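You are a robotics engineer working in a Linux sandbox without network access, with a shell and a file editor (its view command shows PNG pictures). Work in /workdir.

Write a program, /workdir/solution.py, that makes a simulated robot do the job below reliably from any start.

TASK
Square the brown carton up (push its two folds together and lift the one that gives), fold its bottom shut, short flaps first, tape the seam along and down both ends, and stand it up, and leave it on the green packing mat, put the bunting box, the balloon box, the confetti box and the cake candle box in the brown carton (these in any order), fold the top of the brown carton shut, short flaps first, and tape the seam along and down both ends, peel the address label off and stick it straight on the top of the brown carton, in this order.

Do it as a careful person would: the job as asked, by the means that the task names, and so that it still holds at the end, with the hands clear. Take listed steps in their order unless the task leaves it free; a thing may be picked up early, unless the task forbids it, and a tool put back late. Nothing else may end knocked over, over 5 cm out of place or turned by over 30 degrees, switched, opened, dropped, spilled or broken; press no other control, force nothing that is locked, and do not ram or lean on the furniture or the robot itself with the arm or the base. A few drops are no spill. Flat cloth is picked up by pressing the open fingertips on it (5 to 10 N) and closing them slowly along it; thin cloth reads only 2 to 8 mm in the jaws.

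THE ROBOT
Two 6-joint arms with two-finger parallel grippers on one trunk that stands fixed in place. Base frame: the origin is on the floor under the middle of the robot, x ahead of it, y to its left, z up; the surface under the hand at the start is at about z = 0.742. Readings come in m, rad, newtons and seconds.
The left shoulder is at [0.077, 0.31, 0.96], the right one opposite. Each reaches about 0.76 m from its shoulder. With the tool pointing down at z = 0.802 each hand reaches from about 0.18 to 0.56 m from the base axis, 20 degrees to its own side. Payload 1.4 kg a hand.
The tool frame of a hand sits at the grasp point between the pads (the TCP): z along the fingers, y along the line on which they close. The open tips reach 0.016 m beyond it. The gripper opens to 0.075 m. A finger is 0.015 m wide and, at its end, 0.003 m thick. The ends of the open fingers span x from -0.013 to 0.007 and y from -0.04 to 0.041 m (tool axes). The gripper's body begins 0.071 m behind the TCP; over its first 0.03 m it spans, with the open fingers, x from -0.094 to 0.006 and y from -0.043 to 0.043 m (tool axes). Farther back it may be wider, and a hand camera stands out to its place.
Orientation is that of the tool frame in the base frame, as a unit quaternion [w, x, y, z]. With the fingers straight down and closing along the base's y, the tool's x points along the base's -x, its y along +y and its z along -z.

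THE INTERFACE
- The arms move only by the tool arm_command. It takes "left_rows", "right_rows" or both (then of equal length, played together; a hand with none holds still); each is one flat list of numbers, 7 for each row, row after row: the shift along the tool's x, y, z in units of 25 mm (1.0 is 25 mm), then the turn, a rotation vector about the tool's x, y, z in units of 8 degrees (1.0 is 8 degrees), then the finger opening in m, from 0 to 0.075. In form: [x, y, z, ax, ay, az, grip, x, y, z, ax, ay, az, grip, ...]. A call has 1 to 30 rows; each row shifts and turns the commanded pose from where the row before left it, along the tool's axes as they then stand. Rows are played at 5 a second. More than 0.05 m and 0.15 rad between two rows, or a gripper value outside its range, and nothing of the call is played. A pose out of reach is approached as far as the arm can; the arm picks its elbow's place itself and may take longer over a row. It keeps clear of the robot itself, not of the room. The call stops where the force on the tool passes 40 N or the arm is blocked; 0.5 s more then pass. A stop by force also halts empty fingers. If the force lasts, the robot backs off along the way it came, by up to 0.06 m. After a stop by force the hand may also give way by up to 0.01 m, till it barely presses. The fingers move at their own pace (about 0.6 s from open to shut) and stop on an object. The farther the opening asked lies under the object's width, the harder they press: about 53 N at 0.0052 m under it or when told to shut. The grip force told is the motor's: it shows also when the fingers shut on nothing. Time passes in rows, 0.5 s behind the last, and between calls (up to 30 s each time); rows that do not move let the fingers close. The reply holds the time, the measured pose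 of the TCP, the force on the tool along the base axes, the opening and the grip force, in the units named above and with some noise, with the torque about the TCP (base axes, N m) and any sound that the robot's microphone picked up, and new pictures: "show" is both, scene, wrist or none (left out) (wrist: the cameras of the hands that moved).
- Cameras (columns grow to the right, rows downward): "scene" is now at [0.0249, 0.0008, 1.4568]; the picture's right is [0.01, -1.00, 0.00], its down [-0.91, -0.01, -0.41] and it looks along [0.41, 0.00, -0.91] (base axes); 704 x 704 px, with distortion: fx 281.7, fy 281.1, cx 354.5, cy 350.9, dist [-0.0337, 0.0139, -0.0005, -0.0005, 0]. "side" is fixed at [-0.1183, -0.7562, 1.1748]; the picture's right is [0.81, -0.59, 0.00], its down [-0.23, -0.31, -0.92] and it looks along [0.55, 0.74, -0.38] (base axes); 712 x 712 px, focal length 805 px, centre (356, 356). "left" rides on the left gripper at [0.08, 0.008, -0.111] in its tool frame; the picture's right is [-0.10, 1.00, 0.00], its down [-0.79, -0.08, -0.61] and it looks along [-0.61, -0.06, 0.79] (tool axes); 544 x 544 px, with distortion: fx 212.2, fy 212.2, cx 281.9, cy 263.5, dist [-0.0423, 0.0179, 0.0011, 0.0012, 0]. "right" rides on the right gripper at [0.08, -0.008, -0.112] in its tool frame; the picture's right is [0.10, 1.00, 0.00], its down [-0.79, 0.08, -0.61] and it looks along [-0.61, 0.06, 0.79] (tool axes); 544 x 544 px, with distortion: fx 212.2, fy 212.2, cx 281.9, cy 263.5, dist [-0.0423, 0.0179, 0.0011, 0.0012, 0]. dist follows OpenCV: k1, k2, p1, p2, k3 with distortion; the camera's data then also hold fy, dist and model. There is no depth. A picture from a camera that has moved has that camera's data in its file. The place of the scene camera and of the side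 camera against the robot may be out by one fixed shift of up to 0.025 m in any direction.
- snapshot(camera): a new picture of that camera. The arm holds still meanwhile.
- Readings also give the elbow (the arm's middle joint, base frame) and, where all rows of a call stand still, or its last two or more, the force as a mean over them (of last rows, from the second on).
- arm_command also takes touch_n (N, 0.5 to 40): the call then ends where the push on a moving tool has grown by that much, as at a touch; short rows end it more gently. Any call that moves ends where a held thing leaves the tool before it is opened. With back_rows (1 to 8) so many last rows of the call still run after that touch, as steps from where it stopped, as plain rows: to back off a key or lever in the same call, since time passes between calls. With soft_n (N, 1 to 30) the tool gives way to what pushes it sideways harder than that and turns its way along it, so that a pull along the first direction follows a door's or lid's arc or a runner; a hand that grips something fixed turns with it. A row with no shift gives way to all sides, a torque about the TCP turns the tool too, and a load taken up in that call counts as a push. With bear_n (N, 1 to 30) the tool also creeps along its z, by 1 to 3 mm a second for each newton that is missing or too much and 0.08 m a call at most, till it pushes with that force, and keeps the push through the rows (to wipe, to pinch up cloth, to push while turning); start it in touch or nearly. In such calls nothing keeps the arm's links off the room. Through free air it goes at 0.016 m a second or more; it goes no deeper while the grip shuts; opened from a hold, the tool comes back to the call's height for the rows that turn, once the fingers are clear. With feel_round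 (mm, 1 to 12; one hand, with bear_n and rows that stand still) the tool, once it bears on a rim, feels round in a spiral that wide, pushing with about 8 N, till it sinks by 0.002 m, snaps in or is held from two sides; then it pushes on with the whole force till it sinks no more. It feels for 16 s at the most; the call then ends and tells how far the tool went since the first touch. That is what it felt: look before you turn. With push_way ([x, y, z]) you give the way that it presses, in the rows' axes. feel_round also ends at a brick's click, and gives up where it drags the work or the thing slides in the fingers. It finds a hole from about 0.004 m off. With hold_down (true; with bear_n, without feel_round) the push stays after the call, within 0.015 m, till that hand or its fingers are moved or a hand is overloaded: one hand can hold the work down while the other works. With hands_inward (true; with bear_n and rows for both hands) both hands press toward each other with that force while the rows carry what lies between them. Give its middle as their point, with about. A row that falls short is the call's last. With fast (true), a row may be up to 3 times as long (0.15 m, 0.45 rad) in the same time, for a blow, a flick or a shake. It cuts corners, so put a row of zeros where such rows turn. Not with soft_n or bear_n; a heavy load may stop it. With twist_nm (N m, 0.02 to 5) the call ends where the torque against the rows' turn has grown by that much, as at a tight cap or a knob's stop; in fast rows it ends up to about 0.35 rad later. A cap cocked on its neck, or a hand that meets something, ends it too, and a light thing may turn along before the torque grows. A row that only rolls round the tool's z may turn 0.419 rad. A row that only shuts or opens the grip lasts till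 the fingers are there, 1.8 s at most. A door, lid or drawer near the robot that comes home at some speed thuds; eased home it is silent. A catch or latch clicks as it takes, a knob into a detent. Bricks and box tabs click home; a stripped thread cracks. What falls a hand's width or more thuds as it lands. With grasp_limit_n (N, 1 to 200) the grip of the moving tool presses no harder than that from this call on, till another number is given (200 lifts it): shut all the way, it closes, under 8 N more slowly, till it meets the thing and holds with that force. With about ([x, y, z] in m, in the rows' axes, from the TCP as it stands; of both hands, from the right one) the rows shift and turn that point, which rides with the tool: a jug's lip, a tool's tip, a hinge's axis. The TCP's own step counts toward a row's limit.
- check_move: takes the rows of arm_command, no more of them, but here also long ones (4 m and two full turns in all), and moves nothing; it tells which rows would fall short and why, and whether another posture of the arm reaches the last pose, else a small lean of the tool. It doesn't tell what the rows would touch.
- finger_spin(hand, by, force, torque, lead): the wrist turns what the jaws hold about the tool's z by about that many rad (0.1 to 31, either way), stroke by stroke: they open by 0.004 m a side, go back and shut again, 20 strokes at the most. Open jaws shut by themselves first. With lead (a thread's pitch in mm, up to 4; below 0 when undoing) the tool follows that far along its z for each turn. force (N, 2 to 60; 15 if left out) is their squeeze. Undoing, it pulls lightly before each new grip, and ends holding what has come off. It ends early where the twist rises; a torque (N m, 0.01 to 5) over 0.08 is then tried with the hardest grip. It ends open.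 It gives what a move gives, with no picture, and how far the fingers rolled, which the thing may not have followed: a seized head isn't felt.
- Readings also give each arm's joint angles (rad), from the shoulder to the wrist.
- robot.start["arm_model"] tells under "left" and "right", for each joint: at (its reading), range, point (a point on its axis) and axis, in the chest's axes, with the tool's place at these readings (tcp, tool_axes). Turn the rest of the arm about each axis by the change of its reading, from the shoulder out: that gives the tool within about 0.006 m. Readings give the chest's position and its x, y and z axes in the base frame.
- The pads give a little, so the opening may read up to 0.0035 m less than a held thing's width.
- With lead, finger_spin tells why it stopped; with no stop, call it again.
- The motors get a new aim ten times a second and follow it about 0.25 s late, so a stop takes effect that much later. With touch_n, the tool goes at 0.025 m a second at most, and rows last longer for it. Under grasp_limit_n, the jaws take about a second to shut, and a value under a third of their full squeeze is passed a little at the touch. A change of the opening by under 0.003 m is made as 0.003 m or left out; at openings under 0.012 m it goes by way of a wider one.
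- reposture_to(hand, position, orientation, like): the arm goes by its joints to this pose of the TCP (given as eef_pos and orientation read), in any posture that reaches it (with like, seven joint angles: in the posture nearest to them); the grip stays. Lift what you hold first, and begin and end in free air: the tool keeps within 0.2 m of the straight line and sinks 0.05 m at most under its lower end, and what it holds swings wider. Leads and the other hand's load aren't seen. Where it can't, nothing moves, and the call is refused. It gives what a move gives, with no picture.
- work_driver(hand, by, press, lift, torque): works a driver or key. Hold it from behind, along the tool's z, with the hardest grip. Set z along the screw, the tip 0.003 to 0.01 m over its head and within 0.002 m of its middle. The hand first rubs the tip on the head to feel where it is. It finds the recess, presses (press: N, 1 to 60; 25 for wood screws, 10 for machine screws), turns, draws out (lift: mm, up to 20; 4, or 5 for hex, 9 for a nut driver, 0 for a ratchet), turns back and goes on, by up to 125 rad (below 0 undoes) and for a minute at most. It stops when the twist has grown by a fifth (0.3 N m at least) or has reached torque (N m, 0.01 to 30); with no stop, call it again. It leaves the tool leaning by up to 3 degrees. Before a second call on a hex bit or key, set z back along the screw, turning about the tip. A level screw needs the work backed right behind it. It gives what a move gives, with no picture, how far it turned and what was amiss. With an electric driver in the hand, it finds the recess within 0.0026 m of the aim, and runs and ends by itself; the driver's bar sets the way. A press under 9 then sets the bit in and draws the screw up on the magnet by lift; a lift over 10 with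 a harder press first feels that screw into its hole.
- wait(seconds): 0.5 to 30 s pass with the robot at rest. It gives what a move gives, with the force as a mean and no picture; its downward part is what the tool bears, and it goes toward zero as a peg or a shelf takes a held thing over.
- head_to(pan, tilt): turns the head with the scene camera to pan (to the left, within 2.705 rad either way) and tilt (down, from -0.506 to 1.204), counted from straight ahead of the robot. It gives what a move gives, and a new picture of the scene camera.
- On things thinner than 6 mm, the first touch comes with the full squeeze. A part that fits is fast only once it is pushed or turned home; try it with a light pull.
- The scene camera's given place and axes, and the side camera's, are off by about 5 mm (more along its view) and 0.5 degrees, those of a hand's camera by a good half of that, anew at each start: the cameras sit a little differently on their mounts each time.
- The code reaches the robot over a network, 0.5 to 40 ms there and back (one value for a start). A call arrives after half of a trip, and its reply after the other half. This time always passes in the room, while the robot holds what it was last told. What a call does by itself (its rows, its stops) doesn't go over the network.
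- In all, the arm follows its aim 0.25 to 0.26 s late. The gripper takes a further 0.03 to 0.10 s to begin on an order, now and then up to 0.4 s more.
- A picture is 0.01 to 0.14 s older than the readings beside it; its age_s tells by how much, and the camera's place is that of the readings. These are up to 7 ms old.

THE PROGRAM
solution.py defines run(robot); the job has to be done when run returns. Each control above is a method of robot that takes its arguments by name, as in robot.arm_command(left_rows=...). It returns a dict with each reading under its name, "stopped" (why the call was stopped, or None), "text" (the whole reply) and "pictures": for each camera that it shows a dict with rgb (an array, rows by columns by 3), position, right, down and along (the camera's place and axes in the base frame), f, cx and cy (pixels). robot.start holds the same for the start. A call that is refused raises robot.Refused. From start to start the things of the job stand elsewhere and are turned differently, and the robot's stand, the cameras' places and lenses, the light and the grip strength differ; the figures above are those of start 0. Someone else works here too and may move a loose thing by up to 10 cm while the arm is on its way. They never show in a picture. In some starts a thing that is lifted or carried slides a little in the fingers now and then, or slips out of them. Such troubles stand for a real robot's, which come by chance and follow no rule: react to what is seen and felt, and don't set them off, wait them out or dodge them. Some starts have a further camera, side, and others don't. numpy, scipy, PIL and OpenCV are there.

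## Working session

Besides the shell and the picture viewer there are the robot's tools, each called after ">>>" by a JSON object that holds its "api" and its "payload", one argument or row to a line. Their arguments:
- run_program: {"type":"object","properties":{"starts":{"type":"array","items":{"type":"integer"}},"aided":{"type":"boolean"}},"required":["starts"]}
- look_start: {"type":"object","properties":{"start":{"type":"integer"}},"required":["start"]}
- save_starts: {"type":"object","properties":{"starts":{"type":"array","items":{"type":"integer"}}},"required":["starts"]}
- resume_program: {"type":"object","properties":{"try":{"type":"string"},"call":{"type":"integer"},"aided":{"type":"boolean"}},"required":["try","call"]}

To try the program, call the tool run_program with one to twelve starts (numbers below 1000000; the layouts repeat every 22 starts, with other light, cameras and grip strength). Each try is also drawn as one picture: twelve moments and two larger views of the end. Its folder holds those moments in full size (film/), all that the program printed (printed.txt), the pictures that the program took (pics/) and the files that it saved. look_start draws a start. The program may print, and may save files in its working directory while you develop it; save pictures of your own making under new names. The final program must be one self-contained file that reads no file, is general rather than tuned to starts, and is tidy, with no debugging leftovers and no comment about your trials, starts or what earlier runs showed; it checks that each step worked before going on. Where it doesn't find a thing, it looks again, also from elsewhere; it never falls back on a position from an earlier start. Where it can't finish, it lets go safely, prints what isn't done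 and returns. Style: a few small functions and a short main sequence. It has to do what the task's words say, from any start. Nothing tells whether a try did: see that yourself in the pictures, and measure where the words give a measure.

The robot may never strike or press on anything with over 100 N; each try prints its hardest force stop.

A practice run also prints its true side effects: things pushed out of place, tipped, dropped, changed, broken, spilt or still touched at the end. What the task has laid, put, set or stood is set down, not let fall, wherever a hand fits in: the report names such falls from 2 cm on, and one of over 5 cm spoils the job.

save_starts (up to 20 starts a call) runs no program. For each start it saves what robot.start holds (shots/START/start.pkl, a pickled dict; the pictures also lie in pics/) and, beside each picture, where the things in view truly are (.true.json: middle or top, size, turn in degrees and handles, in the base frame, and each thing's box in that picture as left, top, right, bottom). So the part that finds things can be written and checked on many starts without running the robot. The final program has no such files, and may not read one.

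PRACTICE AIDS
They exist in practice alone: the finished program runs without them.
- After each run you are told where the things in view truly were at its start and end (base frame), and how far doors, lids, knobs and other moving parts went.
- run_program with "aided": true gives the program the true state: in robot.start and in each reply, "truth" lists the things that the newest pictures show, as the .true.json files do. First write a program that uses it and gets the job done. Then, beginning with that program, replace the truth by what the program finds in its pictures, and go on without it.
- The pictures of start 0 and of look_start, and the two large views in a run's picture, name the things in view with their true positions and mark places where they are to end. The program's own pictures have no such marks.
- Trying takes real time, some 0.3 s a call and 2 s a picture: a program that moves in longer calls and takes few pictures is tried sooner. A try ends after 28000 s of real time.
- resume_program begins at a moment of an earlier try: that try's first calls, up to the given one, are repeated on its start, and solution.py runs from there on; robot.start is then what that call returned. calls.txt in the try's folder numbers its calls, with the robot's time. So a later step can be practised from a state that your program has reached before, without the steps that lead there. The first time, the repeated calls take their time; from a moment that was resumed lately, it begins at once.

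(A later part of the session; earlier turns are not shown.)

>>> {"api": "run_program", "payload": {
  "starts": [8,9,10,11,12,13,14,15,16,17],
  "aided": true
}}

```text
start 8: the program ran to its end; ended at 862 s after 435 calls; force stops 0; side effects: none; picture: runs/088_start8/film.png
truly, at the start (base frame, m): brown carton middle [0.535, 0.115, 0.744], turned -100.0 degrees; green packing mat top [0.535, 0.05, 0.742], turned -90.0 degrees; bunting box middle [0.459, 0.423, 0.755], turned -176.0 degrees; brown carton inside top [0.491, 0.122, 0.82], turned -100.0 degrees; balloon box middle [0.443, -0.241, 0.758], turned 26.0 degrees; confetti box middle [0.45, -0.38, 0.757], turned -59.0 degrees; cake candle box middle [0.439, 0.291, 0.752], turned -171.0 degrees; address label middle [0.675, 0.383, 0.816], turned -88.0 degrees; brown carton left bottom flap middle [0.456, 0.159, 0.75], turned to 0.0 degrees (shut 90.0, open 0.0); brown carton front bottom flap middle [0.447, 0.13, 0.744], turned to 0.0 degrees (shut 90.0, open 0.0); brown carton left wall middle [0.54, 0.144, 0.75], turned to 2.0 degrees (shut 90.0, open 0.0); brown carton back bottom flap middle [0.422, -0.018, 0.753], turned to 0.0 degrees (shut 90.0, open 0.0); brown carton left top flap middle [0.623, 0.13, 0.75], turned to 0.0 degrees (shut 90.0, open 0.0); brown carton front top flap middle [0.622, 0.1, 0.744], turned to 0.0 degrees (shut 90.0, open 0.0); brown carton right bottom flap middle [0.42, -0.048, 0.746], turned to -0.0 degrees (shut 90.0, open 0.0); brown carton back wall middle [0.509, -0.033, 0.753], turned to 178.0 degrees (shut 90.0, open 0.0)
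truly, at the end (base frame, m): brown carton middle [0.327, -0.051, 0.863], turned -93.0 degrees; bunting box middle [0.459, 0.423, 0.755], turned -176.0 degrees; balloon box middle [0.427, -0.303, 0.758], turned 90.0 degrees; confetti box middle [0.422, -0.402, 0.757], turned -92.0 degrees; cake candle box middle [0.564, 0.371, 0.751], turned 180.0 degrees; address label middle [0.684, 0.383, 0.815], turned -88.0 degrees; red tape gun middle [0.52, -0.428, 0.769], turned -83.0 degrees; brown carton right wall middle [0.398, -0.163, 0.866], turned to 89.6 degrees (shut 90.0, open 0.0); brown carton right bottom flap middle [0.398, -0.125, 0.914], turned to 86.9 degrees (shut 90.0, open 0.0); brown carton right top flap middle [0.401, -0.163, 0.781], turned to 0.0 degrees (shut 90.0, open 0.0)
truly, parts that move: brown carton left bottom flap turns from 90 (shut) to 0 (open) degrees: 0 at the start, 0 to 130.9 on the way, 87.4 at the end; brown carton front bottom flap turns from 90 (shut) to 0 (open) degrees: 0 at the start, -1.5 to 90.4 on the way, 52.1 at the end; brown carton left wall turns from 90 (shut) to 0 (open) degrees: 2 at the start, 2 to 89.9 on the way, 89.6 at the end; brown carton back bottom flap turns from 90 (shut) to 0 (open) degrees: 0 at the start, -61.1 to 90.3 on the way, 43.1 at the end; brown carton left top flap turns from 90 (shut) to 0 (open) degrees: 0 at the start, -0.4 to 1.3 on the way, 1.3 at the end; brown carton front top flap turns from 90 (shut) to 0 (open) degrees: 0 at the start, -0.1 to 3.3 on the way, 1.3 at the end; brown carton right bottom flap turns from 90 (shut) to 0 (open) degrees: -0 at the start, -0 to 125.8 on the way, 86.9 at the end; brown carton back wall turns from 90 (shut) to 0 (open) degrees: 178 at the start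, 45 to 178 on the way, 90.4 at the end
EXC

start 9: the program ran to its end; ended at 1904 s after 860 calls; force stops 0; side effects: none; picture: runs/088_start9/film.png
truly, at the start (base frame, m): brown carton middle [0.505, -0.025, 0.744], turned -100.0 degrees; green packing mat top [0.535, -0.05, 0.742], turned -90.0 degrees; bunting box middle [0.541, 0.251, 0.755], turned 103.0 degrees; brown carton inside top [0.461, -0.017, 0.82], turned -100.0 degrees; balloon box middle [0.417, -0.338, 0.758], turned 93.0 degrees; confetti box middle [0.39, -0.473, 0.757], turned 26.0 degrees; cake candle box middle [0.4, 0.273, 0.751], turned 84.0 degrees; address label middle [0.675, 0.291, 0.816], turned -63.0 degrees; brown carton right bottom flap middle [0.389, -0.186, 0.746], turned to -0.0 degrees (shut 90.0, open 0.0); brown carton back bottom flap middle [0.39, -0.156, 0.753], turned to 0.0 degrees (shut 90.0, open 0.0); brown carton right wall middle [0.472, -0.202, 0.746], turned to 2.0 degrees (shut 90.0, open 0.0); brown carton back wall middle [0.478, -0.172, 0.753], turned to 178.0 degrees (shut 90.0, open 0.0)
truly, at the end (base frame, m): brown carton middle [0.56, -0.042, 0.794], turned -74.0 degrees; bunting box middle [0.476, -0.116, 0.764], turned 17.0 degrees; address label middle [0.484, -0.167, 0.847], turned -165.0 degrees; red tape gun middle [0.531, -0.434, 0.769], turned -84.0 degrees
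truly, parts that move: brown carton right bottom flap turns from 90 (shut) to 0 (open) degrees: -0 at the start, -0 to 124.6 on the way, 89.7 at the end; brown carton back bottom flap turns from 90 (shut) to 0 (open) degrees: 0 at the start, -69.3 to 90.3 on the way, 90.2 at the end; brown carton right wall turns from 90 (shut) to 0 (open) degrees: 2 at the start, 2 to 135 on the way, 88.3 at the end; brown carton back wall turns from 90 (shut) to 0 (open) degrees: 178 at the start, 45 to 178 on the way, 91.7 at the end; brown carton left bottom flap turns from 90 (shut) to 0 (open) degrees: 0 at the start, 0 to 131.5 on the way, 89.8 at the end; brown carton left wall turns from 90 (shut) to 0 (open) degrees: 2 at the start, 2 to 88.7 on the way, 88.3 at the end; brown carton front bottom flap turns from 90 (shut) to 0 (open) degrees: 0 at the start, -1 to 90.3 on the way, 90 at the end; brown carton left top flap turns from 90 (shut) to 0 (open) degrees: 0 at the start, -1.5 to 127.5 on the way, 89.9 at the end
EXC

start 10: the program ran to its end; ended at 1538 s after 723 calls; force stops 0; side effects: none; picture: runs/088_start10/film.png
truly, at the start (base frame, m): brown carton middle [0.518, 0.038, 0.744], turned -82.0 degrees; green packing mat top [0.535, -0.05, 0.742], turned -90.0 degrees; bunting box middle [0.46, 0.352, 0.755], turned 47.0 degrees; brown carton inside top [0.474, 0.032, 0.82], turned -82.0 degrees; balloon box middle [0.463, -0.307, 0.758], turned 100.0 degrees; confetti box middle [0.439, -0.454, 0.757], turned -80.0 degrees; cake candle box middle [0.507, 0.235, 0.751], turned -103.0 degrees; address label middle [0.737, 0.248, 0.816], turned -54.0 degrees; brown carton back bottom flap middle [0.452, -0.123, 0.753],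 turned to 0.0 degrees (shut 90.0, open 0.0); brown carton right bottom flap middle [0.46, -0.152, 0.746], turned to -0.0 degrees (shut 90.0, open 0.0); brown carton front bottom flap middle [0.43, 0.025, 0.744], turned to 0.0 degrees (shut 90.0, open 0.0); brown carton left bottom flap middle [0.429, 0.056, 0.75], turned to 0.0 degrees (shut 90.0, open 0.0); brown carton back wall middle [0.54, -0.11, 0.753], turned to 178.0 degrees (shut 90.0, open 0.0); brown carton right wall middle [0.544, -0.14, 0.746], turned to 2.0 degrees (shut 90.0, open 0.0); brown carton left wall middle [0.513, 0.068, 0.75], turned to 2.0 degrees (shut 90.0, open 0.0); brown carton back top flap middle [0.628, -0.097, 0.753], turned to 0.0 degrees (shut 90.0, open 0.0)
truly, at the end (base frame, m): bunting box middle [0.469, -0.1, 0.764], turned 12.0 degrees; balloon box middle [0.515, 0.014, 0.767], turned -168.0 degrees; confetti box middle [0.452, 0.003, 0.767], turned 12.0 degrees; address label middle [0.451, -0.074, 0.847], turned -168.0 degrees
truly, parts that move: brown carton back bottom flap turns from 90 (shut) to 0 (open) degrees: 0 at the start, -65.4 to 90.3 on the way, 90 at the end; brown carton right bottom flap turns from 90 (shut) to 0 (open) degrees: -0 at the start, -0 to 129.3 on the way, 89.9 at the end; brown carton front bottom flap turns from 90 (shut) to 0 (open) degrees: 0 at the start, 0 to 90.3 on the way, 90 at the end; brown carton left bottom flap turns from 90 (shut) to 0 (open) degrees: 0 at the start, 0 to 133.3 on the way, 89.7 at the end; brown carton back wall turns from 90 (shut) to 0 (open) degrees: 178 at the start, 45 to 178 on the way, 92.6 at the end; brown carton right wall turns from 90 (shut) to 0 (open) degrees: 2 at the start, 2 to 135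 on the way, 87.4 at the end; brown carton left wall turns from 90 (shut) to 0 (open) degrees: 2 at the start, 2 to 87.8 on the way, 87.4 at the end; brown carton back top flap turns from 90 (shut) to 0 (open) degrees: 0 at the start, -31.9 to 90.3 on the way, 90.2 at the end
DONE

start 11: the program ran to its end; ended at 1428 s after 673 calls; force stops 0; side effects: none; picture: runs/088_start11/film.png
truly, at the start (base frame, m): brown carton middle [0.481, 0.112, 0.744], turned -99.0 degrees; green packing mat top [0.535, 0.05, 0.742], turned -90.0 degrees; bunting box middle [0.558, 0.518, 0.755], turned -88.0 degrees; brown carton inside top [0.437, 0.119, 0.82], turned -99.0 degrees; balloon box middle [0.423, -0.209, 0.759], turned 173.0 degrees; confetti box middle [0.411, -0.391, 0.757], turned -158.0 degrees; cake candle box middle [0.513, 0.377, 0.751], turned 56.0 degrees; address label middle [0.673, 0.378, 0.816], turned -122.0 degrees; brown carton back bottom flap middle [0.371, -0.023, 0.753], turned to 0.0 degrees (shut 90.0, open 0.0); brown carton right bottom flap middle [0.37, -0.053, 0.746], turned to -0.0 degrees (shut 90.0, open 0.0); brown carton back wall middle [0.459, -0.036, 0.753], turned to 178.0 degrees (shut 90.0, open 0.0); brown carton front bottom flap middle [0.393, 0.126, 0.744], turned to 0.0 degrees (shut 90.0, open 0.0); brown carton left bottom flap middle [0.402, 0.155, 0.75], turned to 0.0 degrees (shut 90.0, open 0.0); brown carton back top flap middle [0.547, -0.049, 0.753], turned to 0.0 degrees (shut 90.0, open 0.0); brown carton left wall middle [0.486, 0.142, 0.75], turned to 2.0 degrees (shut 90.0, open 0.0); brown carton front top flap middle [0.569, 0.099, 0.744], turned to 0.0 degrees (shut 90.0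, open 0.0)
truly, at the end (base frame, m): brown carton middle [0.558, -0.025, 0.794], turned -76.0 degrees; green packing mat top [0.535, 0.05, 0.742], turned -90.0 degrees; bunting box middle [0.467, -0.102, 0.764], turned -165.0 degrees; address label middle [0.607, 0.427, 0.74], turned -122.0 degrees; red tape gun middle [0.51, -0.416, 0.769], turned -84.0 degrees
truly, parts that move: brown carton back bottom flap turns from 90 (shut) to 0 (open) degrees: 0 at the start, -71.6 to 90.3 on the way, 90.2 at the end; brown carton right bottom flap turns from 90 (shut) to 0 (open) degrees: -0 at the start, -0 to 126.2 on the way, 89.8 at the end; brown carton back wall turns from 90 (shut) to 0 (open) degrees: 178 at the start, 45 to 178 on the way, 92.6 at the end; brown carton front bottom flap turns from 90 (shut) to 0 (open) degrees: 0 at the start, -1.5 to 90.3 on the way, 90 at the end; brown carton left bottom flap turns from 90 (shut) to 0 (open) degrees: 0 at the start, 0 to 127.5 on the way, 89.9 at the end; brown carton back top flap turns from 90 (shut) to 0 (open) degrees: 0 at the start, -32 to 90.3 on the way, 90.2 at the end; brown carton left wall turns from 90 (shut) to 0 (open) degrees: 2 at the start, 2 to 88.2 on the way, 87.4 at the end; brown carton front top flap turns from 90 (shut) to 0 (open) degrees: 0 at the start, -39.3 to 90.3 on the way, 90.2 at the end
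EXC

start 12: the program ran to its end; ended at 684 s after 321 calls; force stops 0; side effects: none; picture: runs/088_start12/film.png
truly, at the start (base frame, m): brown carton middle [0.529, 0.132, 0.744], turned -104.0 degrees; green packing mat top [0.485, 0.1, 0.742], turned -90.0 degrees; bunting box middle [0.491, 0.475, 0.755], turned 9.0 degrees; brown carton inside top [0.485, 0.143, 0.82], turned -104.0 degrees; balloon box middle [0.378, -0.156, 0.758], turned -94.0 degrees; confetti box middle [0.353, -0.267, 0.757], turned 5.0 degrees; cake candle box middle [0.363, 0.473, 0.751], turned -39.0 degrees; address label middle [0.596, 0.434, 0.816], turned -94.0 degrees; brown carton back bottom flap middle [0.406, 0.008, 0.753], turned to 0.0 degrees (shut 90.0, open 0.0); brown carton right bottom flap middle [0.403, -0.022, 0.746], turned to -0.0 degrees (shut 90.0, open 0.0); brown carton back wall middle [0.492, -0.013, 0.753], turned to 178.0 degrees (shut 90.0, open 0.0); brown carton front bottom flap middle [0.442, 0.154, 0.744], turned to 0.0 degrees (shut 90.0, open 0.0); brown carton left bottom flap middle [0.453, 0.182, 0.75], turned to 0.0 degrees (shut 90.0, open 0.0); brown carton left wall middle [0.536, 0.162, 0.75], turned to 2.0 degrees (shut 90.0, open 0.0); brown carton back top flap middle [0.579, -0.034, 0.753], turned to 0.0 degrees (shut 90.0, open 0.0); brown carton front top flap middle [0.615, 0.111, 0.744], turned to 0.0 degrees (shut 90.0, open 0.0)
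truly, at the end (base frame, m): brown carton middle [0.377, -0.082, 0.868], turned -68.0 degrees; green packing mat top [0.485, 0.1, 0.742], turned -90.0 degrees; bunting box middle [0.491, 0.475, 0.755], turned 9.0 degrees; brown carton inside top [0.448, -0.054, 0.913], turned -68.0 degrees; balloon box middle [0.363, -0.481, 0.758], turned -91.0 degrees; confetti box middle [0.353, -0.3, 0.757], turned 88.0 degrees; cake candle box middle [0.363, 0.473, 0.751], turned -39.0 degrees; address label middle [0.596, 0.434, 0.816], turned -94.0 degrees; red tape gun middle [0.484, -0.402, 0.769], turned -104.0 degrees
truly, parts that move: brown carton back bottom flap turns from 90 (shut) to 0 (open) degrees: 0 at the start, -67.6 to 90.3 on the way, 52.9 at the end; brown carton right bottom flap turns from 90 (shut) to 0 (open) degrees: -0 at the start, -0 to 125.4 on the way, 88.4 at the end; brown carton back wall turns from 90 (shut) to 0 (open) degrees: 178 at the start, 45 to 178 on the way, 91.8 at the end; brown carton front bottom flap turns from 90 (shut) to 0 (open) degrees: 0 at the start, -29.6 to 90.3 on the way, 52.9 at the end; brown carton left bottom flap turns from 90 (shut) to 0 (open) degrees: 0 at the start, 0 to 130.3 on the way, 88.4 at the end; brown carton left wall turns from 90 (shut) to 0 (open) degrees: 2 at the start, 2 to 92.3 on the way, 88.2 at the end; brown carton back top flap turns from 90 (shut) to 0 (open) degrees: 0 at the start, -3.7 to 2.2 on the way, 2.2 at the end; brown carton front top flap turns from 90 (shut) to 0 (open) degrees: 0 at the start, -1.2 to 5.7 on the way, 1.1 at the end
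EXC

start 13: the program ran to its end; ended at 1610 s after 775 calls; force stops 0; side effects: post label is still touched; picture: runs/088_start13/film.png
truly, at the start (base frame, m): brown carton middle [0.51, 0.074, 0.744], turned -54.0 degrees; green packing mat top [0.485, 0.1, 0.742], turned -90.0 degrees; bunting box middle [0.336, 0.378, 0.755], turned -166.0 degrees; brown carton inside top [0.474, 0.048, 0.82], turned -54.0 degrees; balloon box middle [0.379, -0.191, 0.758], turned -129.0 degrees; confetti box middle [0.376, -0.373, 0.757], turned -128.0 degrees; cake candle box middle [0.437, 0.372, 0.751], turned 138.0 degrees; address label middle [0.551, 0.414, 0.816], turned -91.0 degrees; brown carton left bottom flap middle [0.423, 0.049, 0.75], turned to 0.0 degrees (shut 90.0, open 0.0); brown carton front bottom flap middle [0.438, 0.022, 0.744], turned to 0.0 degrees (shut 90.0, open 0.0); brown carton left wall middle [0.492, 0.098, 0.75], turned to 2.0 degrees (shut 90.0, open 0.0); brown carton back bottom flap middle [0.525, -0.1, 0.753], turned to 0.0 degrees (shut 90.0, open 0.0); brown carton left top flap middle [0.561, 0.148, 0.75], turned to 0.0 degrees (shut 90.0, open 0.0); brown carton front top flap middle [0.582, 0.125, 0.744], turned to 0.0 degrees (shut 90.0, open 0.0); label feeder middle [0.577, 0.413, 0.777], turned -91.0 degrees; brown carton back wall middle [0.597, -0.048, 0.753], turned to 178.0 degrees (shut 90.0, open 0.0)
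truly, at the end (base frame, m): brown carton middle [0.54, 0.022, 0.794], turned -75.0 degrees; green packing mat top [0.485, 0.1, 0.742], turned -90.0 degrees; bunting box middle [0.456, -0.054, 0.764], turned -165.0 degrees; address label middle [0.2, 0.497, 0.925], turned 172.0 degrees; red tape gun middle [0.48, -0.419, 0.769], turned -82.0 degrees; label feeder middle [0.577, 0.413, 0.777], turned -91.0 degrees
truly, parts that move: brown carton left bottom flap turns from 90 (shut) to 0 (open) degrees: 0 at the start, 0 to 132.4 on the way, 89.7 at the end; brown carton front bottom flap turns from 90 (shut) to 0 (open) degrees: 0 at the start, -1.2 to 90.3 on the way, 90 at the end; brown carton left wall turns from 90 (shut) to 0 (open) degrees: 2 at the start, 2 to 135 on the way, 87.4 at the end; brown carton back bottom flap turns from 90 (shut) to 0 (open) degrees: 0 at the start, -68.3 to 90.3 on the way, 90 at the end; brown carton left top flap turns from 90 (shut) to 0 (open) degrees: 0 at the start, -0.2 to 129.9 on the way, 90 at the end; brown carton front top flap turns from 90 (shut) to 0 (open) degrees: 0 at the start, -40.8 to 90.3 on the way, 90.3 at the end; brown carton back wall turns from 90 (shut) to 0 (open) degrees: 178 at the start, 45 to 178 on the way, 92.6 at the end; brown carton back top flap turns from 90 (shut) to 0 (open) degrees: 0 at the start, -32.3 to 90.3 on the way, 90.3 at the end
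EXC

start 14: the program ran to its end; ended at 1450 s after 708 calls; force stops 0; side effects: none; picture: runs/088_start14/film.png
truly, at the start (base frame, m): brown carton middle [0.466, 0.066, 0.744], turned -99.0 degrees; green packing mat top [0.485, 0.05, 0.742], turned -90.0 degrees; bunting box middle [0.396, 0.405, 0.755], turned -124.0 degrees; brown carton inside top [0.422, 0.073, 0.82], turned -99.0 degrees; balloon box middle [0.387, -0.247, 0.758], turned 121.0 degrees; confetti box middle [0.386, -0.353, 0.757], turned -24.0 degrees; cake candle box middle [0.562, 0.428, 0.751], turned -167.0 degrees; address label middle [0.704, 0.33, 0.816], turned -119.0 degrees; brown carton back bottom flap middle [0.354, -0.067, 0.753], turned to 0.0 degrees (shut 90.0, open 0.0); brown carton front bottom flap middle [0.378, 0.08, 0.744], turned to 0.0 degrees (shut 90.0, open 0.0); brown carton back wall middle [0.442, -0.082, 0.753], turned to 178.0 degrees (shut 90.0, open 0.0); brown carton left bottom flap middle [0.387, 0.11, 0.75], turned to 0.0 degrees (shut 90.0, open 0.0); brown carton left wall middle [0.471, 0.096, 0.75], turned to 2.0 degrees (shut 90.0, open 0.0); brown carton back top flap middle [0.529, -0.096, 0.753], turned to 0.0 degrees (shut 90.0, open 0.0); brown carton front top flap middle [0.553, 0.052, 0.744], turned to 0.0 degrees (shut 90.0, open 0.0); brown carton left top flap middle [0.554, 0.082, 0.75], turned to 0.0 degrees (shut 90.0, open 0.0)
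truly, at the end (base frame, m): brown carton middle [0.528, -0.029, 0.794], turned -79.0 degrees; green packing mat top [0.485, 0.05, 0.742], turned -90.0 degrees; bunting box middle [0.437, -0.097, 0.764], turned -168.0 degrees; balloon box middle [0.487, 0.016, 0.767], turned -168.0 degrees; confetti box middle [0.419, 0.008, 0.767], turned 12.0 degrees; address label middle [0.697, 0.335, 0.816], turned -120.0 degrees
truly, parts that move: brown carton back bottom flap turns from 90 (shut) to 0 (open) degrees: 0 at the start, -67.6 to 90.3 on the way, 90 at the end; brown carton front bottom flap turns from 90 (shut) to 0 (open) degrees: 0 at the start, -1.3 to 90.3 on the way, 90 at the end; brown carton back wall turns from 90 (shut) to 0 (open) degrees: 178 at the start, 45 to 178 on the way, 92.6 at the end; brown carton left bottom flap turns from 90 (shut) to 0 (open) degrees: 0 at the start, 0 to 131.9 on the way, 89.7 at the end; brown carton left wall turns from 90 (shut) to 0 (open) degrees: 2 at the start, 2 to 88 on the way, 87.4 at the end; brown carton back top flap turns from 90 (shut) to 0 (open) degrees: 0 at the start, -32.2 to 90.4 on the way, 90.3 at the end; brown carton front top flap turns from 90 (shut) to 0 (open) degrees: 0 at the start, -38.8 to 90.3 on the way, 90.3 at the end; brown carton left top flap turns from 90 (shut) to 0 (open) degrees: 0 at the start, -0.1 to 130.8 on the way, 90 at the end
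EXC

start 15: the program ran to its end; ended at 783 s after 382 calls; force stops 2, the hardest at 42 N; side effects: none; picture: runs/088_start15/film.png
truly, at the start (base frame, m): brown carton middle [0.512, 0.117, 0.744], turned -122.0 degrees; green packing mat top [0.485, 0.05, 0.742], turned -90.0 degrees; bunting box middle [0.383, 0.353, 0.755], turned -53.0 degrees; brown carton inside top [0.474, 0.141, 0.82], turned -122.0 degrees; balloon box middle [0.394, -0.222, 0.758], turned -117.0 degrees; confetti box middle [0.405, -0.345, 0.757], turned 170.0 degrees; cake candle box middle [0.509, 0.333, 0.751], turned -150.0 degrees; address label middle [0.698, 0.32, 0.816], turned -67.0 degrees; brown carton right bottom flap middle [0.344, 0.01, 0.746], turned to -0.0 degrees (shut 90.0, open 0.0); brown carton back bottom flap middle [0.357, 0.038, 0.753], turned to 0.0 degrees (shut 90.0, open 0.0); brown carton right wall middle [0.416, -0.035, 0.746], turned to 2.0 degrees (shut 90.0, open 0.0); brown carton back wall middle [0.432, -0.01, 0.753], turned to 178.0 degrees (shut 90.0, open 0.0); brown carton left bottom flap middle [0.456, 0.188, 0.75], turned to 0.0 degrees (shut 90.0, open 0.0); brown carton back top flap middle [0.507, -0.057, 0.753], turned to 0.0 degrees (shut 90.0, open 0.0); brown carton front bottom flap middle [0.437, 0.165, 0.744], turned to 0.0 degrees (shut 90.0, open 0.0); brown carton left wall middle [0.528, 0.143, 0.75], turned to 2.0 degrees (shut 90.0, open 0.0)
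truly, at the end (base frame, m): brown carton middle [0.393, -0.09, 0.868], turned -77.0 degrees; green packing mat top [0.485, 0.05, 0.742], turned -90.0 degrees; bunting box middle [0.375, 0.351, 0.755], turned -90.0 degrees; brown carton inside top [0.468, -0.073, 0.913], turned -77.0 degrees; balloon box middle [0.389, -0.449, 0.758], turned -89.0 degrees; confetti box middle [0.393, -0.349, 0.757], turned 91.0 degrees; cake candle box middle [0.516, 0.35, 0.751], turned -90.0 degrees; address label middle [0.698, 0.32, 0.816], turned -67.0 degrees; red tape gun middle [0.47, -0.415, 0.769], turned -85.0 degrees
truly, parts that move: brown carton right bottom flap turns from 90 (shut) to 0 (open) degrees: -0 at the start, -0.6 to 125.3 on the way, 88.8 at the end; brown carton back bottom flap turns from 90 (shut) to 0 (open) degrees: 0 at the start, -67.6 to 90.3 on the way, 53.1 at the end; brown carton right wall turns from 90 (shut) to 0 (open) degrees: 2 at the start, 2 to 135 on the way, 87.4 at the end; brown carton back wall turns from 90 (shut) to 0 (open) degrees: 178 at the start, 45 to 178 on the way, 92.6 at the end; brown carton left bottom flap turns from 90 (shut) to 0 (open) degrees: 0 at the start, 0 to 131.5 on the way, 88.8 at the end; brown carton back top flap turns from 90 (shut) to 0 (open) degrees: 0 at the start, 0 to 15.2 on the way, 10.6 at the end; brown carton front bottom flap turns from 90 (shut) to 0 (open) degrees: 0 at the start, -30.4 to 90.3 on the way, 53.1 at the end; brown carton left wall turns from 90 (shut) to 0 (open) degrees: 2 at the start, 2 to 89.3 on the way, 87.4 at the end
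EXC

start 16: the program ran to its end; ended at 615 s after 308 calls; force stops 6, the hardest at 56 N; side effects: none; picture: runs/088_start16/film.png
truly, at the start (base frame, m): brown carton middle [0.479, -0.101, 0.744], turned -97.0 degrees; green packing mat top [0.485, -0.1, 0.742], turned -90.0 degrees; bunting box middle [0.418, 0.316, 0.755], turned 7.0 degrees; brown carton inside top [0.435, -0.095, 0.82], turned -97.0 degrees; balloon box middle [0.412, -0.391, 0.758], turned -73.0 degrees; confetti box middle [0.437, -0.481, 0.757], turned 177.0 degrees; cake candle box middle [0.473, 0.133, 0.753], turned 28.0 degrees; address label middle [0.664, 0.203, 0.816], turned -88.0 degrees; brown carton back bottom flap middle [0.373, -0.239, 0.753], turned to 0.0 degrees (shut 90.0, open 0.0); brown carton right bottom flap middle [0.373, -0.269, 0.746], turned to -0.0 degrees (shut 90.0, open 0.0); brown carton back wall middle [0.461, -0.25, 0.753], turned to 178.0 degrees (shut 90.0, open 0.0); brown carton front bottom flap middle [0.391, -0.09, 0.744], turned to 0.0 degrees (shut 90.0, open 0.0); brown carton left bottom flap middle [0.399, -0.06, 0.75], turned to 0.0 degrees (shut 90.0, open 0.0); brown carton left wall middle [0.483, -0.071, 0.75], turned to 2.0 degrees (shut 90.0, open 0.0); brown carton back top flap middle [0.549, -0.261, 0.753], turned to 0.0 degrees (shut 90.0, open 0.0); brown carton right top flap middle [0.541, -0.29, 0.746], turned to -0.0 degrees (shut 90.0, open 0.0)
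truly, at the end (base frame, m): brown carton middle [0.396, -0.068, 0.868], turned -75.0 degrees; bunting box middle [0.418, 0.316, 0.755], turned 7.0 degrees; brown carton inside top [0.47, -0.048, 0.913], turned -75.0 degrees; balloon box middle [0.374, -0.626, 0.758], turned -91.0 degrees; confetti box middle [0.374, -0.524, 0.757], turned -90.0 degrees; cake candle box middle [0.536, 0.275, 0.751], turned 90.0 degrees; address label middle [0.664, 0.203, 0.816], turned -88.0 degrees; red tape gun middle [0.481, -0.474, 0.769], turned -85.0 degrees
truly, parts that move: brown carton back bottom flap turns from 90 (shut) to 0 (open) degrees: 0 at the start, -69.3 to 0 on the way, -33.4 at the end; brown carton right bottom flap turns from 90 (shut) to 0 (open) degrees: -0 at the start, -0 to 125.5 on the way, 64.5 at the end; brown carton back wall turns from 90 (shut) to 0 (open) degrees: 178 at the start, 45 to 178 on the way, 98.2 at the end; brown carton front bottom flap turns from 90 (shut) to 0 (open) degrees: 0 at the start, -31 to 0.4 on the way, -11.6 at the end; brown carton left bottom flap turns from 90 (shut) to 0 (open) degrees: 0 at the start, 0 to 0.3 on the way, 0.2 at the end; brown carton left wall turns from 90 (shut) to 0 (open) degrees: 2 at the start, 2 to 89.6 on the way, 81.8 at the end; brown carton back top flap turns from 90 (shut) to 0 (open) degrees: 0 at the start, 0 to 17.5 on the way, 16.3 at the end; brown carton right top flap turns from 90 (shut) to 0 (open) degrees: -0 at the start, -1.5 to 0.3 on the way, -1.4 at the end
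EXC

start 17: the program ran to its end; ended at 1598 s after 786 calls; force stops 0; side effects: post label is still touched; picture: runs/088_start17/film.png
truly, at the start (base frame, m): brown carton middle [0.546, 0.187, 0.744], turned -90.0 degrees; green packing mat top [0.485, 0.1, 0.742], turned -90.0 degrees; bunting box middle [0.423, 0.453, 0.755], turned 89.0 degrees; brown carton inside top [0.501, 0.187, 0.82], turned -90.0 degrees; balloon box middle [0.364, -0.168, 0.758], turned -145.0 degrees; confetti box middle [0.395, -0.278, 0.757], turned 14.0 degrees; cake candle box middle [0.375, 0.36, 0.751], turned -85.0 degrees; address label middle [0.605, 0.421, 0.816], turned -100.0 degrees; brown carton back bottom flap middle [0.458, 0.036, 0.753], turned to 0.0 degrees (shut 90.0, open 0.0); brown carton right bottom flap middle [0.462, 0.006, 0.746], turned to -0.0 degrees (shut 90.0, open 0.0); brown carton left bottom flap middle [0.46, 0.216, 0.75], turned to 0.0 degrees (shut 90.0, open 0.0); brown carton front bottom flap middle [0.457, 0.186, 0.744], turned to 0.0 degrees (shut 90.0, open 0.0); brown carton back wall middle [0.547, 0.037, 0.753], turned to 178.0 degrees (shut 90.0, open 0.0); brown carton left wall middle [0.545, 0.217, 0.75], turned to 2.0 degrees (shut 90.0, open 0.0); brown carton left top flap middle [0.63, 0.218, 0.75], turned to 0.0 degrees (shut 90.0, open 0.0); brown carton back top flap middle [0.635, 0.038, 0.753], turned to 0.0 degrees (shut 90.0, open 0.0)
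truly, at the end (base frame, m): brown carton middle [0.538, 0.027, 0.794], turned -75.0 degrees; bunting box middle [0.453, -0.044, 0.764], turned 16.0 degrees; address label middle [0.172, 0.533, 0.944], turned 145.0 degrees; red tape gun middle [0.493, -0.422, 0.769], turned -85.0 degrees
truly, parts that move: brown carton back bottom flap turns from 90 (shut) to 0 (open) degrees: 0 at the start, -66.9 to 90.3 on the way, 90 at the end; brown carton right bottom flap turns from 90 (shut) to 0 (open) degrees: -0 at the start, -0.2 to 127 on the way, 89.7 at the end; brown carton left bottom flap turns from 90 (shut) to 0 (open) degrees: 0 at the start, 0 to 134.2 on the way, 89.8 at the end; brown carton front bottom flap turns from 90 (shut) to 0 (open) degrees: 0 at the start, -1.6 to 90.3 on the way, 90 at the end; brown carton back wall turns from 90 (shut) to 0 (open) degrees: 178 at the start, 45 to 178 on the way, 92.6 at the end; brown carton left wall turns from 90 (shut) to 0 (open) degrees: 2 at the start, 2 to 87.8 on the way, 87.4 at the end; brown carton left top flap turns from 90 (shut) to 0 (open) degrees: 0 at the start, -0.2 to 128.7 on the way, 90 at the end; brown carton back top flap turns from 90 (shut) to 0 (open) degrees: 0 at the start, -32.6 to 90.3 on the way, 90.3 at the end
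EXC
```

```bash
cd /workdir && cat > dg.sh <<'EOF'
#!/bin/bash
# digest of logs
for d in "$@"; do echo "== $d"; grep -E '^>|!!|Failed|Error|gun:|strip|   label|stop:' $d/log.txt | cut -c1-170 | awk '/^>/{printf "%s ", $2; next} {print ""; print}' | grep -v '^$'; echo; done
EOF
chmod +x dg.sh; ./dg.sh runs/088_start{8,12,15,16}
```

```text
== runs/088_start8
set_aside set_aside 
!! trouble a move of the left hand is out of reach ['make_room', 'g', 'set_aside', 'set_down', 'settle', 'move', 'move']
!! trouble the cake candle box doesn't show ['make_room', '<lambda>', 'thing']
set_aside set_aside raise_flap 
!! trouble a move fell short ['square_up', 'g', 'raise_flap', 'move', 'move', 'play', 'play']
shift fold_walls fold_walls shift fold_walls move_gun upend fold_right fold_left slide tuck fold_long tape 
   [310] stop: stopped in row 6 (right hand): the held thing left the tool; the commanded pose is now the measured one
!! trouble a move was stopped ['<lambda>', 'close', 'seal', 'g', 'tape', 'move', 'move', 'play', 'play']
move_gun 
   [326] stop: stopped in row 5 (right hand): the held thing left the tool; the commanded pose is now the measured one
!! trouble a move was stopped ['<lambda>', 'close', 'g', 'move_gun', 'move', 'move', 'play', 'play']
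move_gun fold_long tape 
   gun: aim 10 read 7 true centre 41 handle 16 roller~76 f 0
   gun: aim 10 read 6 true centre 89 handle 55 roller~137 f -1
   gun: aim 10 read 17 true centre 28 handle -22 roller~99 f -0
   strip False [set(), set(), set(), set(), set()] last z -46
upend 
!! trouble the robot refused a call (0.11237954069413235 is not a number from 0 to 0.075) ['<lambda>', 'close', 'g', 'upend', 'take_flap', 'travel', 'play', 'play', 'call
upend 
!! trouble the robot refused a call (0.11237954069413235 is not a number from 0 to 0.075) ['<lambda>', 'close', 'g', 'upend', 'take_flap', 'travel', 'play', 'play', 'call
upend 
!! trouble the robot refused a call (0.11237954069413235 is not a number from 0 to 0.075) ['<lambda>', 'close', 'g', 'upend', 'take_flap', 'travel', 'play', 'play', 'call
upend 
!! trouble the robot refused a call (0.11237954069413235 is not a number from 0 to 0.075) ['<lambda>', 'close', 'g', 'upend', 'take_flap', 'travel', 'play', 'play', 'call
    raise Failed("too many tries")
<run_path>.Failed: too many tries

== runs/088_start12
set_aside set_aside raise_flap shift fold_walls shift fold_walls move_gun upend fold_right 
!! trouble a move of the right hand is out of reach ['<lambda>', 'close', 'g', 'fold_right', 'stroke', 'move', 'move']
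spread slide fold_right fold_left tuck slide 
!! trouble neither hand has room ['<lambda>', 'close', 'g', 'slide', 'take_near_flap', 'take_flap', 'choose_hand']
slide 
!! trouble neither hand has room ['<lambda>', 'close', 'g', 'slide', 'take_near_flap', 'take_flap', 'choose_hand']
slide 
!! trouble neither hand has room ['<lambda>', 'close', 'g', 'slide', 'take_near_flap', 'take_flap', 'choose_hand']
slide 
!! trouble neither hand has room ['<lambda>', 'close', 'g', 'slide', 'take_near_flap', 'take_flap', 'choose_hand']
slide fold_long tape 
   gun: aim 3 read 1 true centre 50 handle 32 roller~74 f -1
   gun: aim 3 read 3 true centre 51 handle 35 roller~73 f 6
   gun: aim 3 read 11 true centre 102 handle 84 roller~129 f 0
   strip False [set(), set(), set(), set(), set()] last z -45
   [312] stop: stopped in row 21 (right hand): the held thing left the tool; the commanded pose is now the measured one
!! trouble a move was stopped ['<lambda>', 'close', 'seal', 'g', 'tape', 'set_down', 'travel', 'play', 'play']
    raise Failed("too many tries")
<run_path>.Failed: too many tries

== runs/088_start15
set_aside set_aside set_aside set_aside raise_flap shift fold_walls fold_walls shift fold_walls move_gun upend fold_right fold_right slide fold_left 
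   [256] stop: stopped in row 7 (right hand): the force on the tool passed its limit at 42 N (the readings are from after the stop); the commanded pose is now the me
!! trouble a move was stopped ['<lambda>', 'close', 'g', 'fold_left', 'stroke', 'move', 'move', 'play', 'play']
spread slide fold_left 
   [298] stop: stopped in row 7 (right hand): the force on the tool passed its limit at 42 N (the readings are from after the stop); the commanded pose is now the me
!! trouble a move was stopped ['<lambda>', 'close', 'g', 'fold_left', 'move', 'move', 'play', 'play']
slide fold_left tuck fold_long tape 
   [368] stop: stopped in row 6 (right hand): the held thing left the tool; the commanded pose is now the measured one
!! trouble a move was stopped ['<lambda>', 'close', 'seal', 'g', 'tape', 'move', 'move', 'play', 'play']
move_gun 
!! trouble there is no room for the right hand ['<lambda>', 'close', 'g', 'move_gun', 'take_gun', 'choose']
    raise Failed("too many tries")
<run_path>.Failed: too many tries

== runs/088_start16
set_aside set_aside set_aside raise_flap shift fold_walls shift fold_walls move_gun upend fold_right fold_left 
   [192] stop: stopped in row 7 (right hand): the force on the tool passed its limit at 44 N (the readings are from after the stop); the commanded pose is now the me
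!! trouble a move was stopped ['<lambda>', 'close', 'g', 'fold_left', 'move', 'move', 'play', 'play']
spread slide fold_left 
   [232] stop: stopped in row 7 (right hand): the force on the tool passed its limit at 55 N (the readings are from after the stop); the commanded pose is now the me
!! trouble a move was stopped ['<lambda>', 'close', 'g', 'fold_left', 'move', 'move', 'play', 'play']
slide fold_left 
   [252] stop: stopped in row 7 (right hand): the force on the tool passed its limit at 55 N (the readings are from after the stop); the commanded pose is now the me
!! trouble a move was stopped ['<lambda>', 'close', 'g', 'fold_left', 'move', 'move', 'play', 'play']
fold_left 
   [262] stop: stopped in row 7 (right hand): the force on the tool passed its limit at 56 N (the readings are from after the stop); the commanded pose is now the me
!! trouble a move was stopped ['<lambda>', 'close', 'g', 'fold_left', 'move', 'move', 'play', 'play']
slide fold_left 
   [282] stop: stopped in row 7 (right hand): the force on the tool passed its limit at 51 N (the readings are from after the stop); the commanded pose is now the me
!! trouble a move was stopped ['<lambda>', 'close', 'g', 'fold_left', 'move', 'move', 'play', 'play']
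slide fold_left 
   [302] stop: stopped in row 7 (right hand): the force on the tool passed its limit at 49 N (the readings are from after the stop); the commanded pose is now the me
!! trouble a move was stopped ['<lambda>', 'close', 'g', 'fold_left', 'move', 'move', 'play', 'play']
    raise Failed("too many tries")
<run_path>.Failed: too many tries
```

```bash
cd /workdir && ./dg.sh runs/088_start{9,10,11,13,14,17}; ls -la --time-style=full-iso runs/088_start*/log.txt runs/088_start*/solution.py | awk '{print $7,$9}' | cut -c1-8,19-
```

```text
== runs/088_start9
set_aside set_aside raise_flap shift fold_walls fold_walls shift fold_walls move_gun upend fold_right fold_left slide tuck fold_long tape 
   gun: aim 3 read 3 true centre -4 handle -4 roller~-5 f 0
   gun: aim 3 read 5 true centre -2 handle -1 roller~-4 f 8
   gun: aim 3 read 3 true centre 3 handle 4 roller~1 f 6
   strip True [{'rip'}, {'rip'}, {'rip'}, {'rip'}, {'rip'}] last z -57
lay_over upend slide spread stow stow stow stow 
!! trouble the confetti box doesn't go down ['fill', 'g', 'stow']
slide stow 
!! trouble the confetti box doesn't go down ['fill', 'g', 'stow']
stow 
!! trouble the confetti box doesn't go down ['fill', 'g', 'stow']
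stow 
!! trouble the confetti box doesn't go down ['fill', 'g', 'stow']
stow slide fold_right fold_left tuck fold_long tape 
   gun: aim 3 read 4 true centre 4 handle 4 roller~3 f 1
   gun: aim 3 read 2 true centre 7 handle 9 roller~4 f 8
   gun: aim 3 read 3 true centre 12 handle 14 roller~9 f 7
   strip False [{'rip'}, {'rip'}, {'rip'}, {'rip'}, {'snap', 'rip'}] last z -60
fold_long tape 
   [689] stop: stopped in row 6 (right hand): the held thing left the tool; the commanded pose is now the measured one
!! trouble a move was stopped ['<lambda>', 'close', 'seal', 'g', 'tape', 'move', 'move', 'play', 'play']
move_gun fold_long tape 
   gun: aim -5 read -6 true centre -5 handle -4 roller~-6 f 1
   gun: aim -5 read -5 true centre -1 handle -2 roller~0 f 8
   gun: aim -5 read -5 true centre 3 handle 3 roller~3 f 6
   strip False [{'rip'}, {'rip'}, {'rip'}, {'rip'}, set()] last z -52
!! trouble a move fell short ['label', 'carry', 'squeeze', 'along', 'move', 'move', 'play', 'play']
   label share 0.00
   label share 1.00
put_label 
   label 0.020 [30. 16.] [-0.477  0.879 -0.   ]  | J6@9 0.020
   label share 0.00
   label share 0.00
   label share 0.00
!! trouble the label doesn't show ['label']
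   label share 0.00
   label share 0.00
!! trouble the label doesn't show ['label']
    raise Failed("too many tries")
<run_path>.Failed: too many tries

== runs/088_start10
set_aside set_aside set_aside raise_flap shift fold_walls shift fold_walls move_gun upend fold_right fold_left tuck fold_long tape 
   gun: aim 3 read 3 true centre 1 handle 2 roller~-0 f -0
   gun: aim 3 read 2 true centre 2 handle 4 roller~-1 f 5
   gun: aim 3 read 3 true centre 5 handle 7 roller~2 f 5
   strip True [{'rip'}, {'rip'}, {'rip'}, {'rip'}, {'rip'}] last z -54
lay_over upend spread stow stow stow stow slide fold_right fold_left tuck fold_long tape 
   gun: aim 3 read 5 true centre 5 handle 6 roller~4 f 1
   gun: aim 3 read 3 true centre 5 handle 7 roller~3 f 6
   gun: aim 3 read 3 true centre 4 handle 6 roller~3 f 6
   strip False [{'rip'}, {'rip'}, {'rip'}, {'rip'}, {'snap', 'rip'}] last z -56
fold_long tape 
   gun: aim 10 read 11 true centre 11 handle 11 roller~11 f 1
   gun: aim 10 read 9 true centre 11 handle 13 roller~9 f 5
   gun: aim 10 read 10 true centre 11 handle 11 roller~11 f 7
   strip False [{'rip'}, {'rip'}, {'rip'}, {'rip'}, {'snap', 'rip'}] last z -58
fold_long tape 
   gun: aim -5 read -4 true centre -4 handle -3 roller~-5 f 0
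   gun: aim -5 read -5 true centre -3 handle -2 roller~-4 f 6
   gun: aim -5 read -5 true centre -5 handle -4 roller~-7 f 6
   strip False [{'rip'}, {'rip'}, {'rip'}, {'rip'}, {'snap', 'rip'}] last z -57
   label share 0.00
   label share 1.00
put_label 
   label 0.018 [15. 25.] [ 0.561 -0.828 -0.   ] J6@0 0.020 | 
   label share 0.06
   label share 0.89
move_gun 

== runs/088_start11
set_aside raise_flap shift fold_walls fold_walls shift fold_walls move_gun upend fold_right fold_left tuck fold_long tape 
   gun: aim 3 read 3 true centre -9 handle -9 roller~-8 f 0
   gun: aim 3 read 4 true centre -3 handle -1 roller~-6 f 5
   gun: aim 3 read 5 true centre 8 handle 10 roller~7 f 6
   strip True [{'rip'}, {'rip'}, {'rip'}, {'rip'}, {'rip'}] last z -59
lay_over upend spread stow stow stow stow slide fold_right fold_left tuck fold_long tape 
   gun: aim 3 read 2 true centre 5 handle 5 roller~4 f 1
   gun: aim 3 read 3 true centre 8 handle 9 roller~6 f 7
   gun: aim 3 read 4 true centre 10 handle 12 roller~8 f 8
   strip False [{'rip'}, {'rip'}, {'rip'}, {'rip'}, {'snap', 'rip'}] last z -59
fold_long tape 
   gun: aim 10 read 10 true centre 11 handle 11 roller~12 f 0
   gun: aim 10 read 10 true centre 14 handle 13 roller~14 f 8
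   gun: aim 10 read 10 true centre 17 handle 19 roller~13 f 7
   strip False [{'rip'}, {'rip'}, {'rip'}, {'rip'}, {'snap', 'rip'}] last z -59
fold_long tape 
   [585] stop: stopped in row 6 (right hand): the held thing left the tool; the commanded pose is now the measured one
!! trouble a move was stopped ['<lambda>', 'close', 'seal', 'g', 'tape', 'move', 'move', 'play', 'play']
   label share 0.00
   label share 1.00
put_label 
   label 0.020 [30. 25.] [-0.553 -0.833 -0.   ]  | 
   label share 0.33
!! trouble a move fell short ['label', 'carry', 'squeeze', 'along', 'move', 'move', 'play', 'play']
   label share 0.00
   label share 0.00
!! trouble the label doesn't show ['label']
   label share 0.00
   label share 0.00
!! trouble the label doesn't show ['label']
    raise Failed("too many tries")
<run_path>.Failed: too many tries

== runs/088_start13
set_aside set_aside set_aside raise_flap shift fold_walls shift fold_walls shift fold_walls move_gun upend fold_right fold_left tuck fold_long tape 
   gun: aim 3 read 3 true centre 2 handle 3 roller~0 f -0
   gun: aim 3 read 2 true centre 2 handle 3 roller~0 f 6
   gun: aim 3 read 4 true centre 4 handle 6 roller~1 f 5
   strip True [{'rip'}, {'rip'}, {'rip'}, {'rip'}, {'rip'}] last z -55
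lay_over upend spread stow stow stow stow slide fold_right fold_left tuck fold_long tape 
   gun: aim 3 read 3 true centre 4 handle 4 roller~3 f 2
   gun: aim 3 read 3 true centre 6 handle 7 roller~5 f 6
   gun: aim 3 read 2 true centre 8 handle 9 roller~7 f 6
   strip False [{'rip'}, {'rip'}, {'rip'}, {'rip'}, {'rip', 'snap'}] last z -59
!! trouble a move of the right hand is out of reach ['<lambda>', 'close', 'seal', 'g', 'tape', 'move', 'move']
!! trouble the gun doesn't show ['<lambda>', 'close', 'gun_at', 'thing']
fold_long tape 
   gun: aim 10 read 11 true centre 15 handle 15 roller~15 f 1
   gun: aim 10 read 9 true centre 11 handle 10 roller~11 f 8
   gun: aim 10 read 10 true centre 11 handle 11 roller~13 f 6
   strip False [{'rip', 'snap'}, {'rip'}, {'rip'}, {'rip'}, {'rip', 'snap'}] last z -60
!! trouble a move of the right hand is out of reach ['<lambda>', 'close', 'seal', 'g', 'tape', 'move', 'move']
!! trouble the gun doesn't show ['<lambda>', 'close', 'gun_at', 'thing']
fold_long tape 
   gun: aim -5 read -4 true centre -3 handle -2 roller~-3 f 0
   gun: aim -5 read -5 true centre -2 handle -1 roller~-5 f 8
   gun: aim -5 read -3 true centre 1 handle 1 roller~1 f 6
   strip False [{'rip'}, {'rip'}, {'rip'}, {'rip'}, {'rip', 'snap'}] last z -58
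   label share 0.00
   label share 1.00
put_label 
   label 0.020 [30. 25.] [-0.019 -1.    -0.   ]  | 
   label share 1.00
!! trouble the label is still on its feeder ['label', 'g', 'put_label', 'stick']
   label share 0.00
   label share 0.00
!! trouble the label doesn't show ['label']
   label share 0.00
   label share 0.00
!! trouble the label doesn't show ['label']
   label share 0.00
   label share 0.00
!! trouble the label doesn't show ['label']
   label share 0.00
   label share 0.00
!! trouble the label doesn't show ['label']
    raise Failed("too many tries")
<run_path>.Failed: too many tries

== runs/088_start14
set_aside set_aside raise_flap shift fold_walls shift fold_walls move_gun upend fold_right fold_left slide tuck fold_long tape 
   gun: aim 3 read 3 true centre -5 handle -5 roller~-6 f -0
   gun: aim 3 read 2 true centre -13 handle -13 roller~-13 f 9
   gun: aim 3 read 3 true centre 2 handle 4 roller~0 f 6
   strip True [{'rip'}, {'rip'}, {'rip'}, {'rip'}, {'rip'}] last z 5
lay_over upend spread stow stow stow stow slide fold_right fold_left tuck fold_long tape 
   gun: aim 3 read 3 true centre 5 handle 5 roller~5 f 1
   gun: aim 3 read 3 true centre 5 handle 5 roller~6 f 7
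   gun: aim 3 read 3 true centre 5 handle 5 roller~5 f 7
   strip False [{'rip'}, {'rip'}, {'rip'}, {'rip'}, {'rip', 'snap'}] last z -60
fold_long tape 
   gun: aim 10 read 12 true centre 12 handle 11 roller~13 f 0
   gun: aim 10 read 11 true centre 13 handle 13 roller~13 f 8
   gun: aim 10 read 10 true centre 12 handle 13 roller~11 f 6
   strip False [{'rip'}, {'rip'}, {'rip'}, {'rip'}, {'rip', 'snap'}] last z -61
fold_long tape 
   [588] stop: stopped in row 17 (right hand): the held thing left the tool; the commanded pose is now the measured one
!! trouble a move was stopped ['<lambda>', 'close', 'seal', 'g', 'tape', 'travel', 'play', 'play']
   label share 0.00
   label share 1.00
put_label 
   label 0.020 [30. 25.] [-0.498 -0.867 -0.   ]  | 
   label share 1.00
!! trouble the label is still on its feeder ['label', 'g', 'put_label', 'stick']
   label share 0.00
   label share 1.00
put_label 
   label 0.020 [30. 25.] [-0.498 -0.867 -0.   ]  | 
   label share 1.00
!! trouble the label is still on its feeder ['label', 'g', 'put_label', 'stick']
   label share 0.00
   label share 1.00
put_label 
   label 0.020 [30. 25.] [-0.498 -0.867 -0.   ]  | 
   label share 1.00
!! trouble the label is still on its feeder ['label', 'g', 'put_label', 'stick']
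   label share 0.00
   label share 1.00
put_label 
   label 0.020 [30. 25.] [-0.498 -0.867 -0.   ]  | 
   label share 0.98
!! trouble the label is still on its feeder ['label', 'g', 'put_label', 'stick']
   label share 0.00
   label share 0.98
put_label 
   label 0.020 [30. 25.] [-0.498 -0.867 -0.   ]  | 
   label share 0.95
!! trouble the label is still on its feeder ['label', 'g', 'put_label', 'stick']
    raise Failed("too many tries")
<run_path>.Failed: too many tries

== runs/088_start17
set_aside set_aside set_aside raise_flap shift fold_walls shift fold_walls shift fold_walls move_gun upend fold_right fold_left slide tuck fold_long tape 
   gun: aim 3 read 3 true centre -3 handle -3 roller~-4 f 1
   gun: aim 3 read 3 true centre -3 handle -2 roller~-5 f 9
   gun: aim 3 read 2 true centre 1 handle 3 roller~-3 f 5
   strip True [{'rip'}, {'rip'}, {'rip'}, {'rip'}, {'rip'}] last z -60
lay_over upend spread stow stow stow stow slide fold_right fold_left tuck fold_long tape 
   gun: aim 3 read 4 true centre 4 handle 3 roller~5 f 1
   gun: aim 3 read 3 true centre 3 handle 4 roller~2 f 7
   gun: aim 3 read 4 true centre 2 handle 3 roller~1 f 6
   strip False [{'rip'}, {'rip'}, {'rip'}, {'rip'}, {'snap', 'rip'}] last z -57
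!! trouble a move of the right hand is out of reach ['<lambda>', 'close', 'seal', 'g', 'tape', 'move', 'move']
!! trouble the gun doesn't show ['<lambda>', 'close', 'gun_at', 'thing']
fold_long tape 
   gun: aim 10 read 11 true centre 8 handle 8 roller~8 f 1
   gun: aim 10 read 9 true centre 10 handle 11 roller~8 f 7
   gun: aim 10 read 11 true centre 10 handle 11 roller~8 f 5
   strip False [{'rip'}, {'rip'}, {'rip'}, {'rip'}, {'snap', 'rip'}] last z -59
!! trouble a move of the right hand is out of reach ['<lambda>', 'close', 'seal', 'g', 'tape', 'move', 'move']
!! trouble the gun doesn't show ['<lambda>', 'close', 'gun_at', 'thing']
move_gun fold_long tape 
   gun: aim -5 read -6 true centre -7 handle -6 roller~-7 f 1
   gun: aim -5 read -5 true centre -6 handle -4 roller~-9 f 8
   gun: aim -5 read -5 true centre -7 handle -5 roller~-9 f 6
   strip False [{'rip'}, {'rip'}, {'rip'}, {'rip'}, {'snap', 'rip'}] last z -59
   label share 0.00
   label share 1.00
put_label 
   label 0.020 [30. 25.] [-0.191 -0.982  0.   ]  | 
   label share 1.00
!! trouble the label is still on its feeder ['label', 'g', 'put_label', 'stick']
   label share 0.00
   label share 0.00
!! trouble the label doesn't show ['label']
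   label share 0.00
   label share 0.00
!! trouble the label doesn't show ['label']
   label share 0.00
   label share 0.00
!! trouble the label doesn't show ['label']
   label share 0.00
   label share 0.00
!! trouble the label doesn't show ['label']
    raise Failed("too many tries")
<run_path>.Failed: too many tries

21:07:54 runs/088_start10/log.txt
20:21:55 runs/088_start10/solution.py
21:04:15 runs/088_start11/log.txt
20:21:56 runs/088_start11/solution.py
20:39:30 runs/088_start12/log.txt
20:21:27 runs/088_start12/solution.py
21:09:50 runs/088_start13/log.txt
20:21:23 runs/088_start13/solution.py
21:03:43 runs/088_start14/log.txt
20:22:23 runs/088_start14/solution.py
20:41:03 runs/088_start15/log.txt
20:21:27 runs/088_start15/solution.py
20:36:42 runs/088_start16/log.txt
20:21:57 runs/088_start16/solution.py
21:09:12 runs/088_start17/log.txt
20:21:56 runs/088_start17/solution.py
20:44:05 runs/088_start8/log.txt
20:21:26 runs/088_start8/solution.py
21:15:06 runs/088_start9/log.txt
20:22:26 runs/088_start9/solution.py
```

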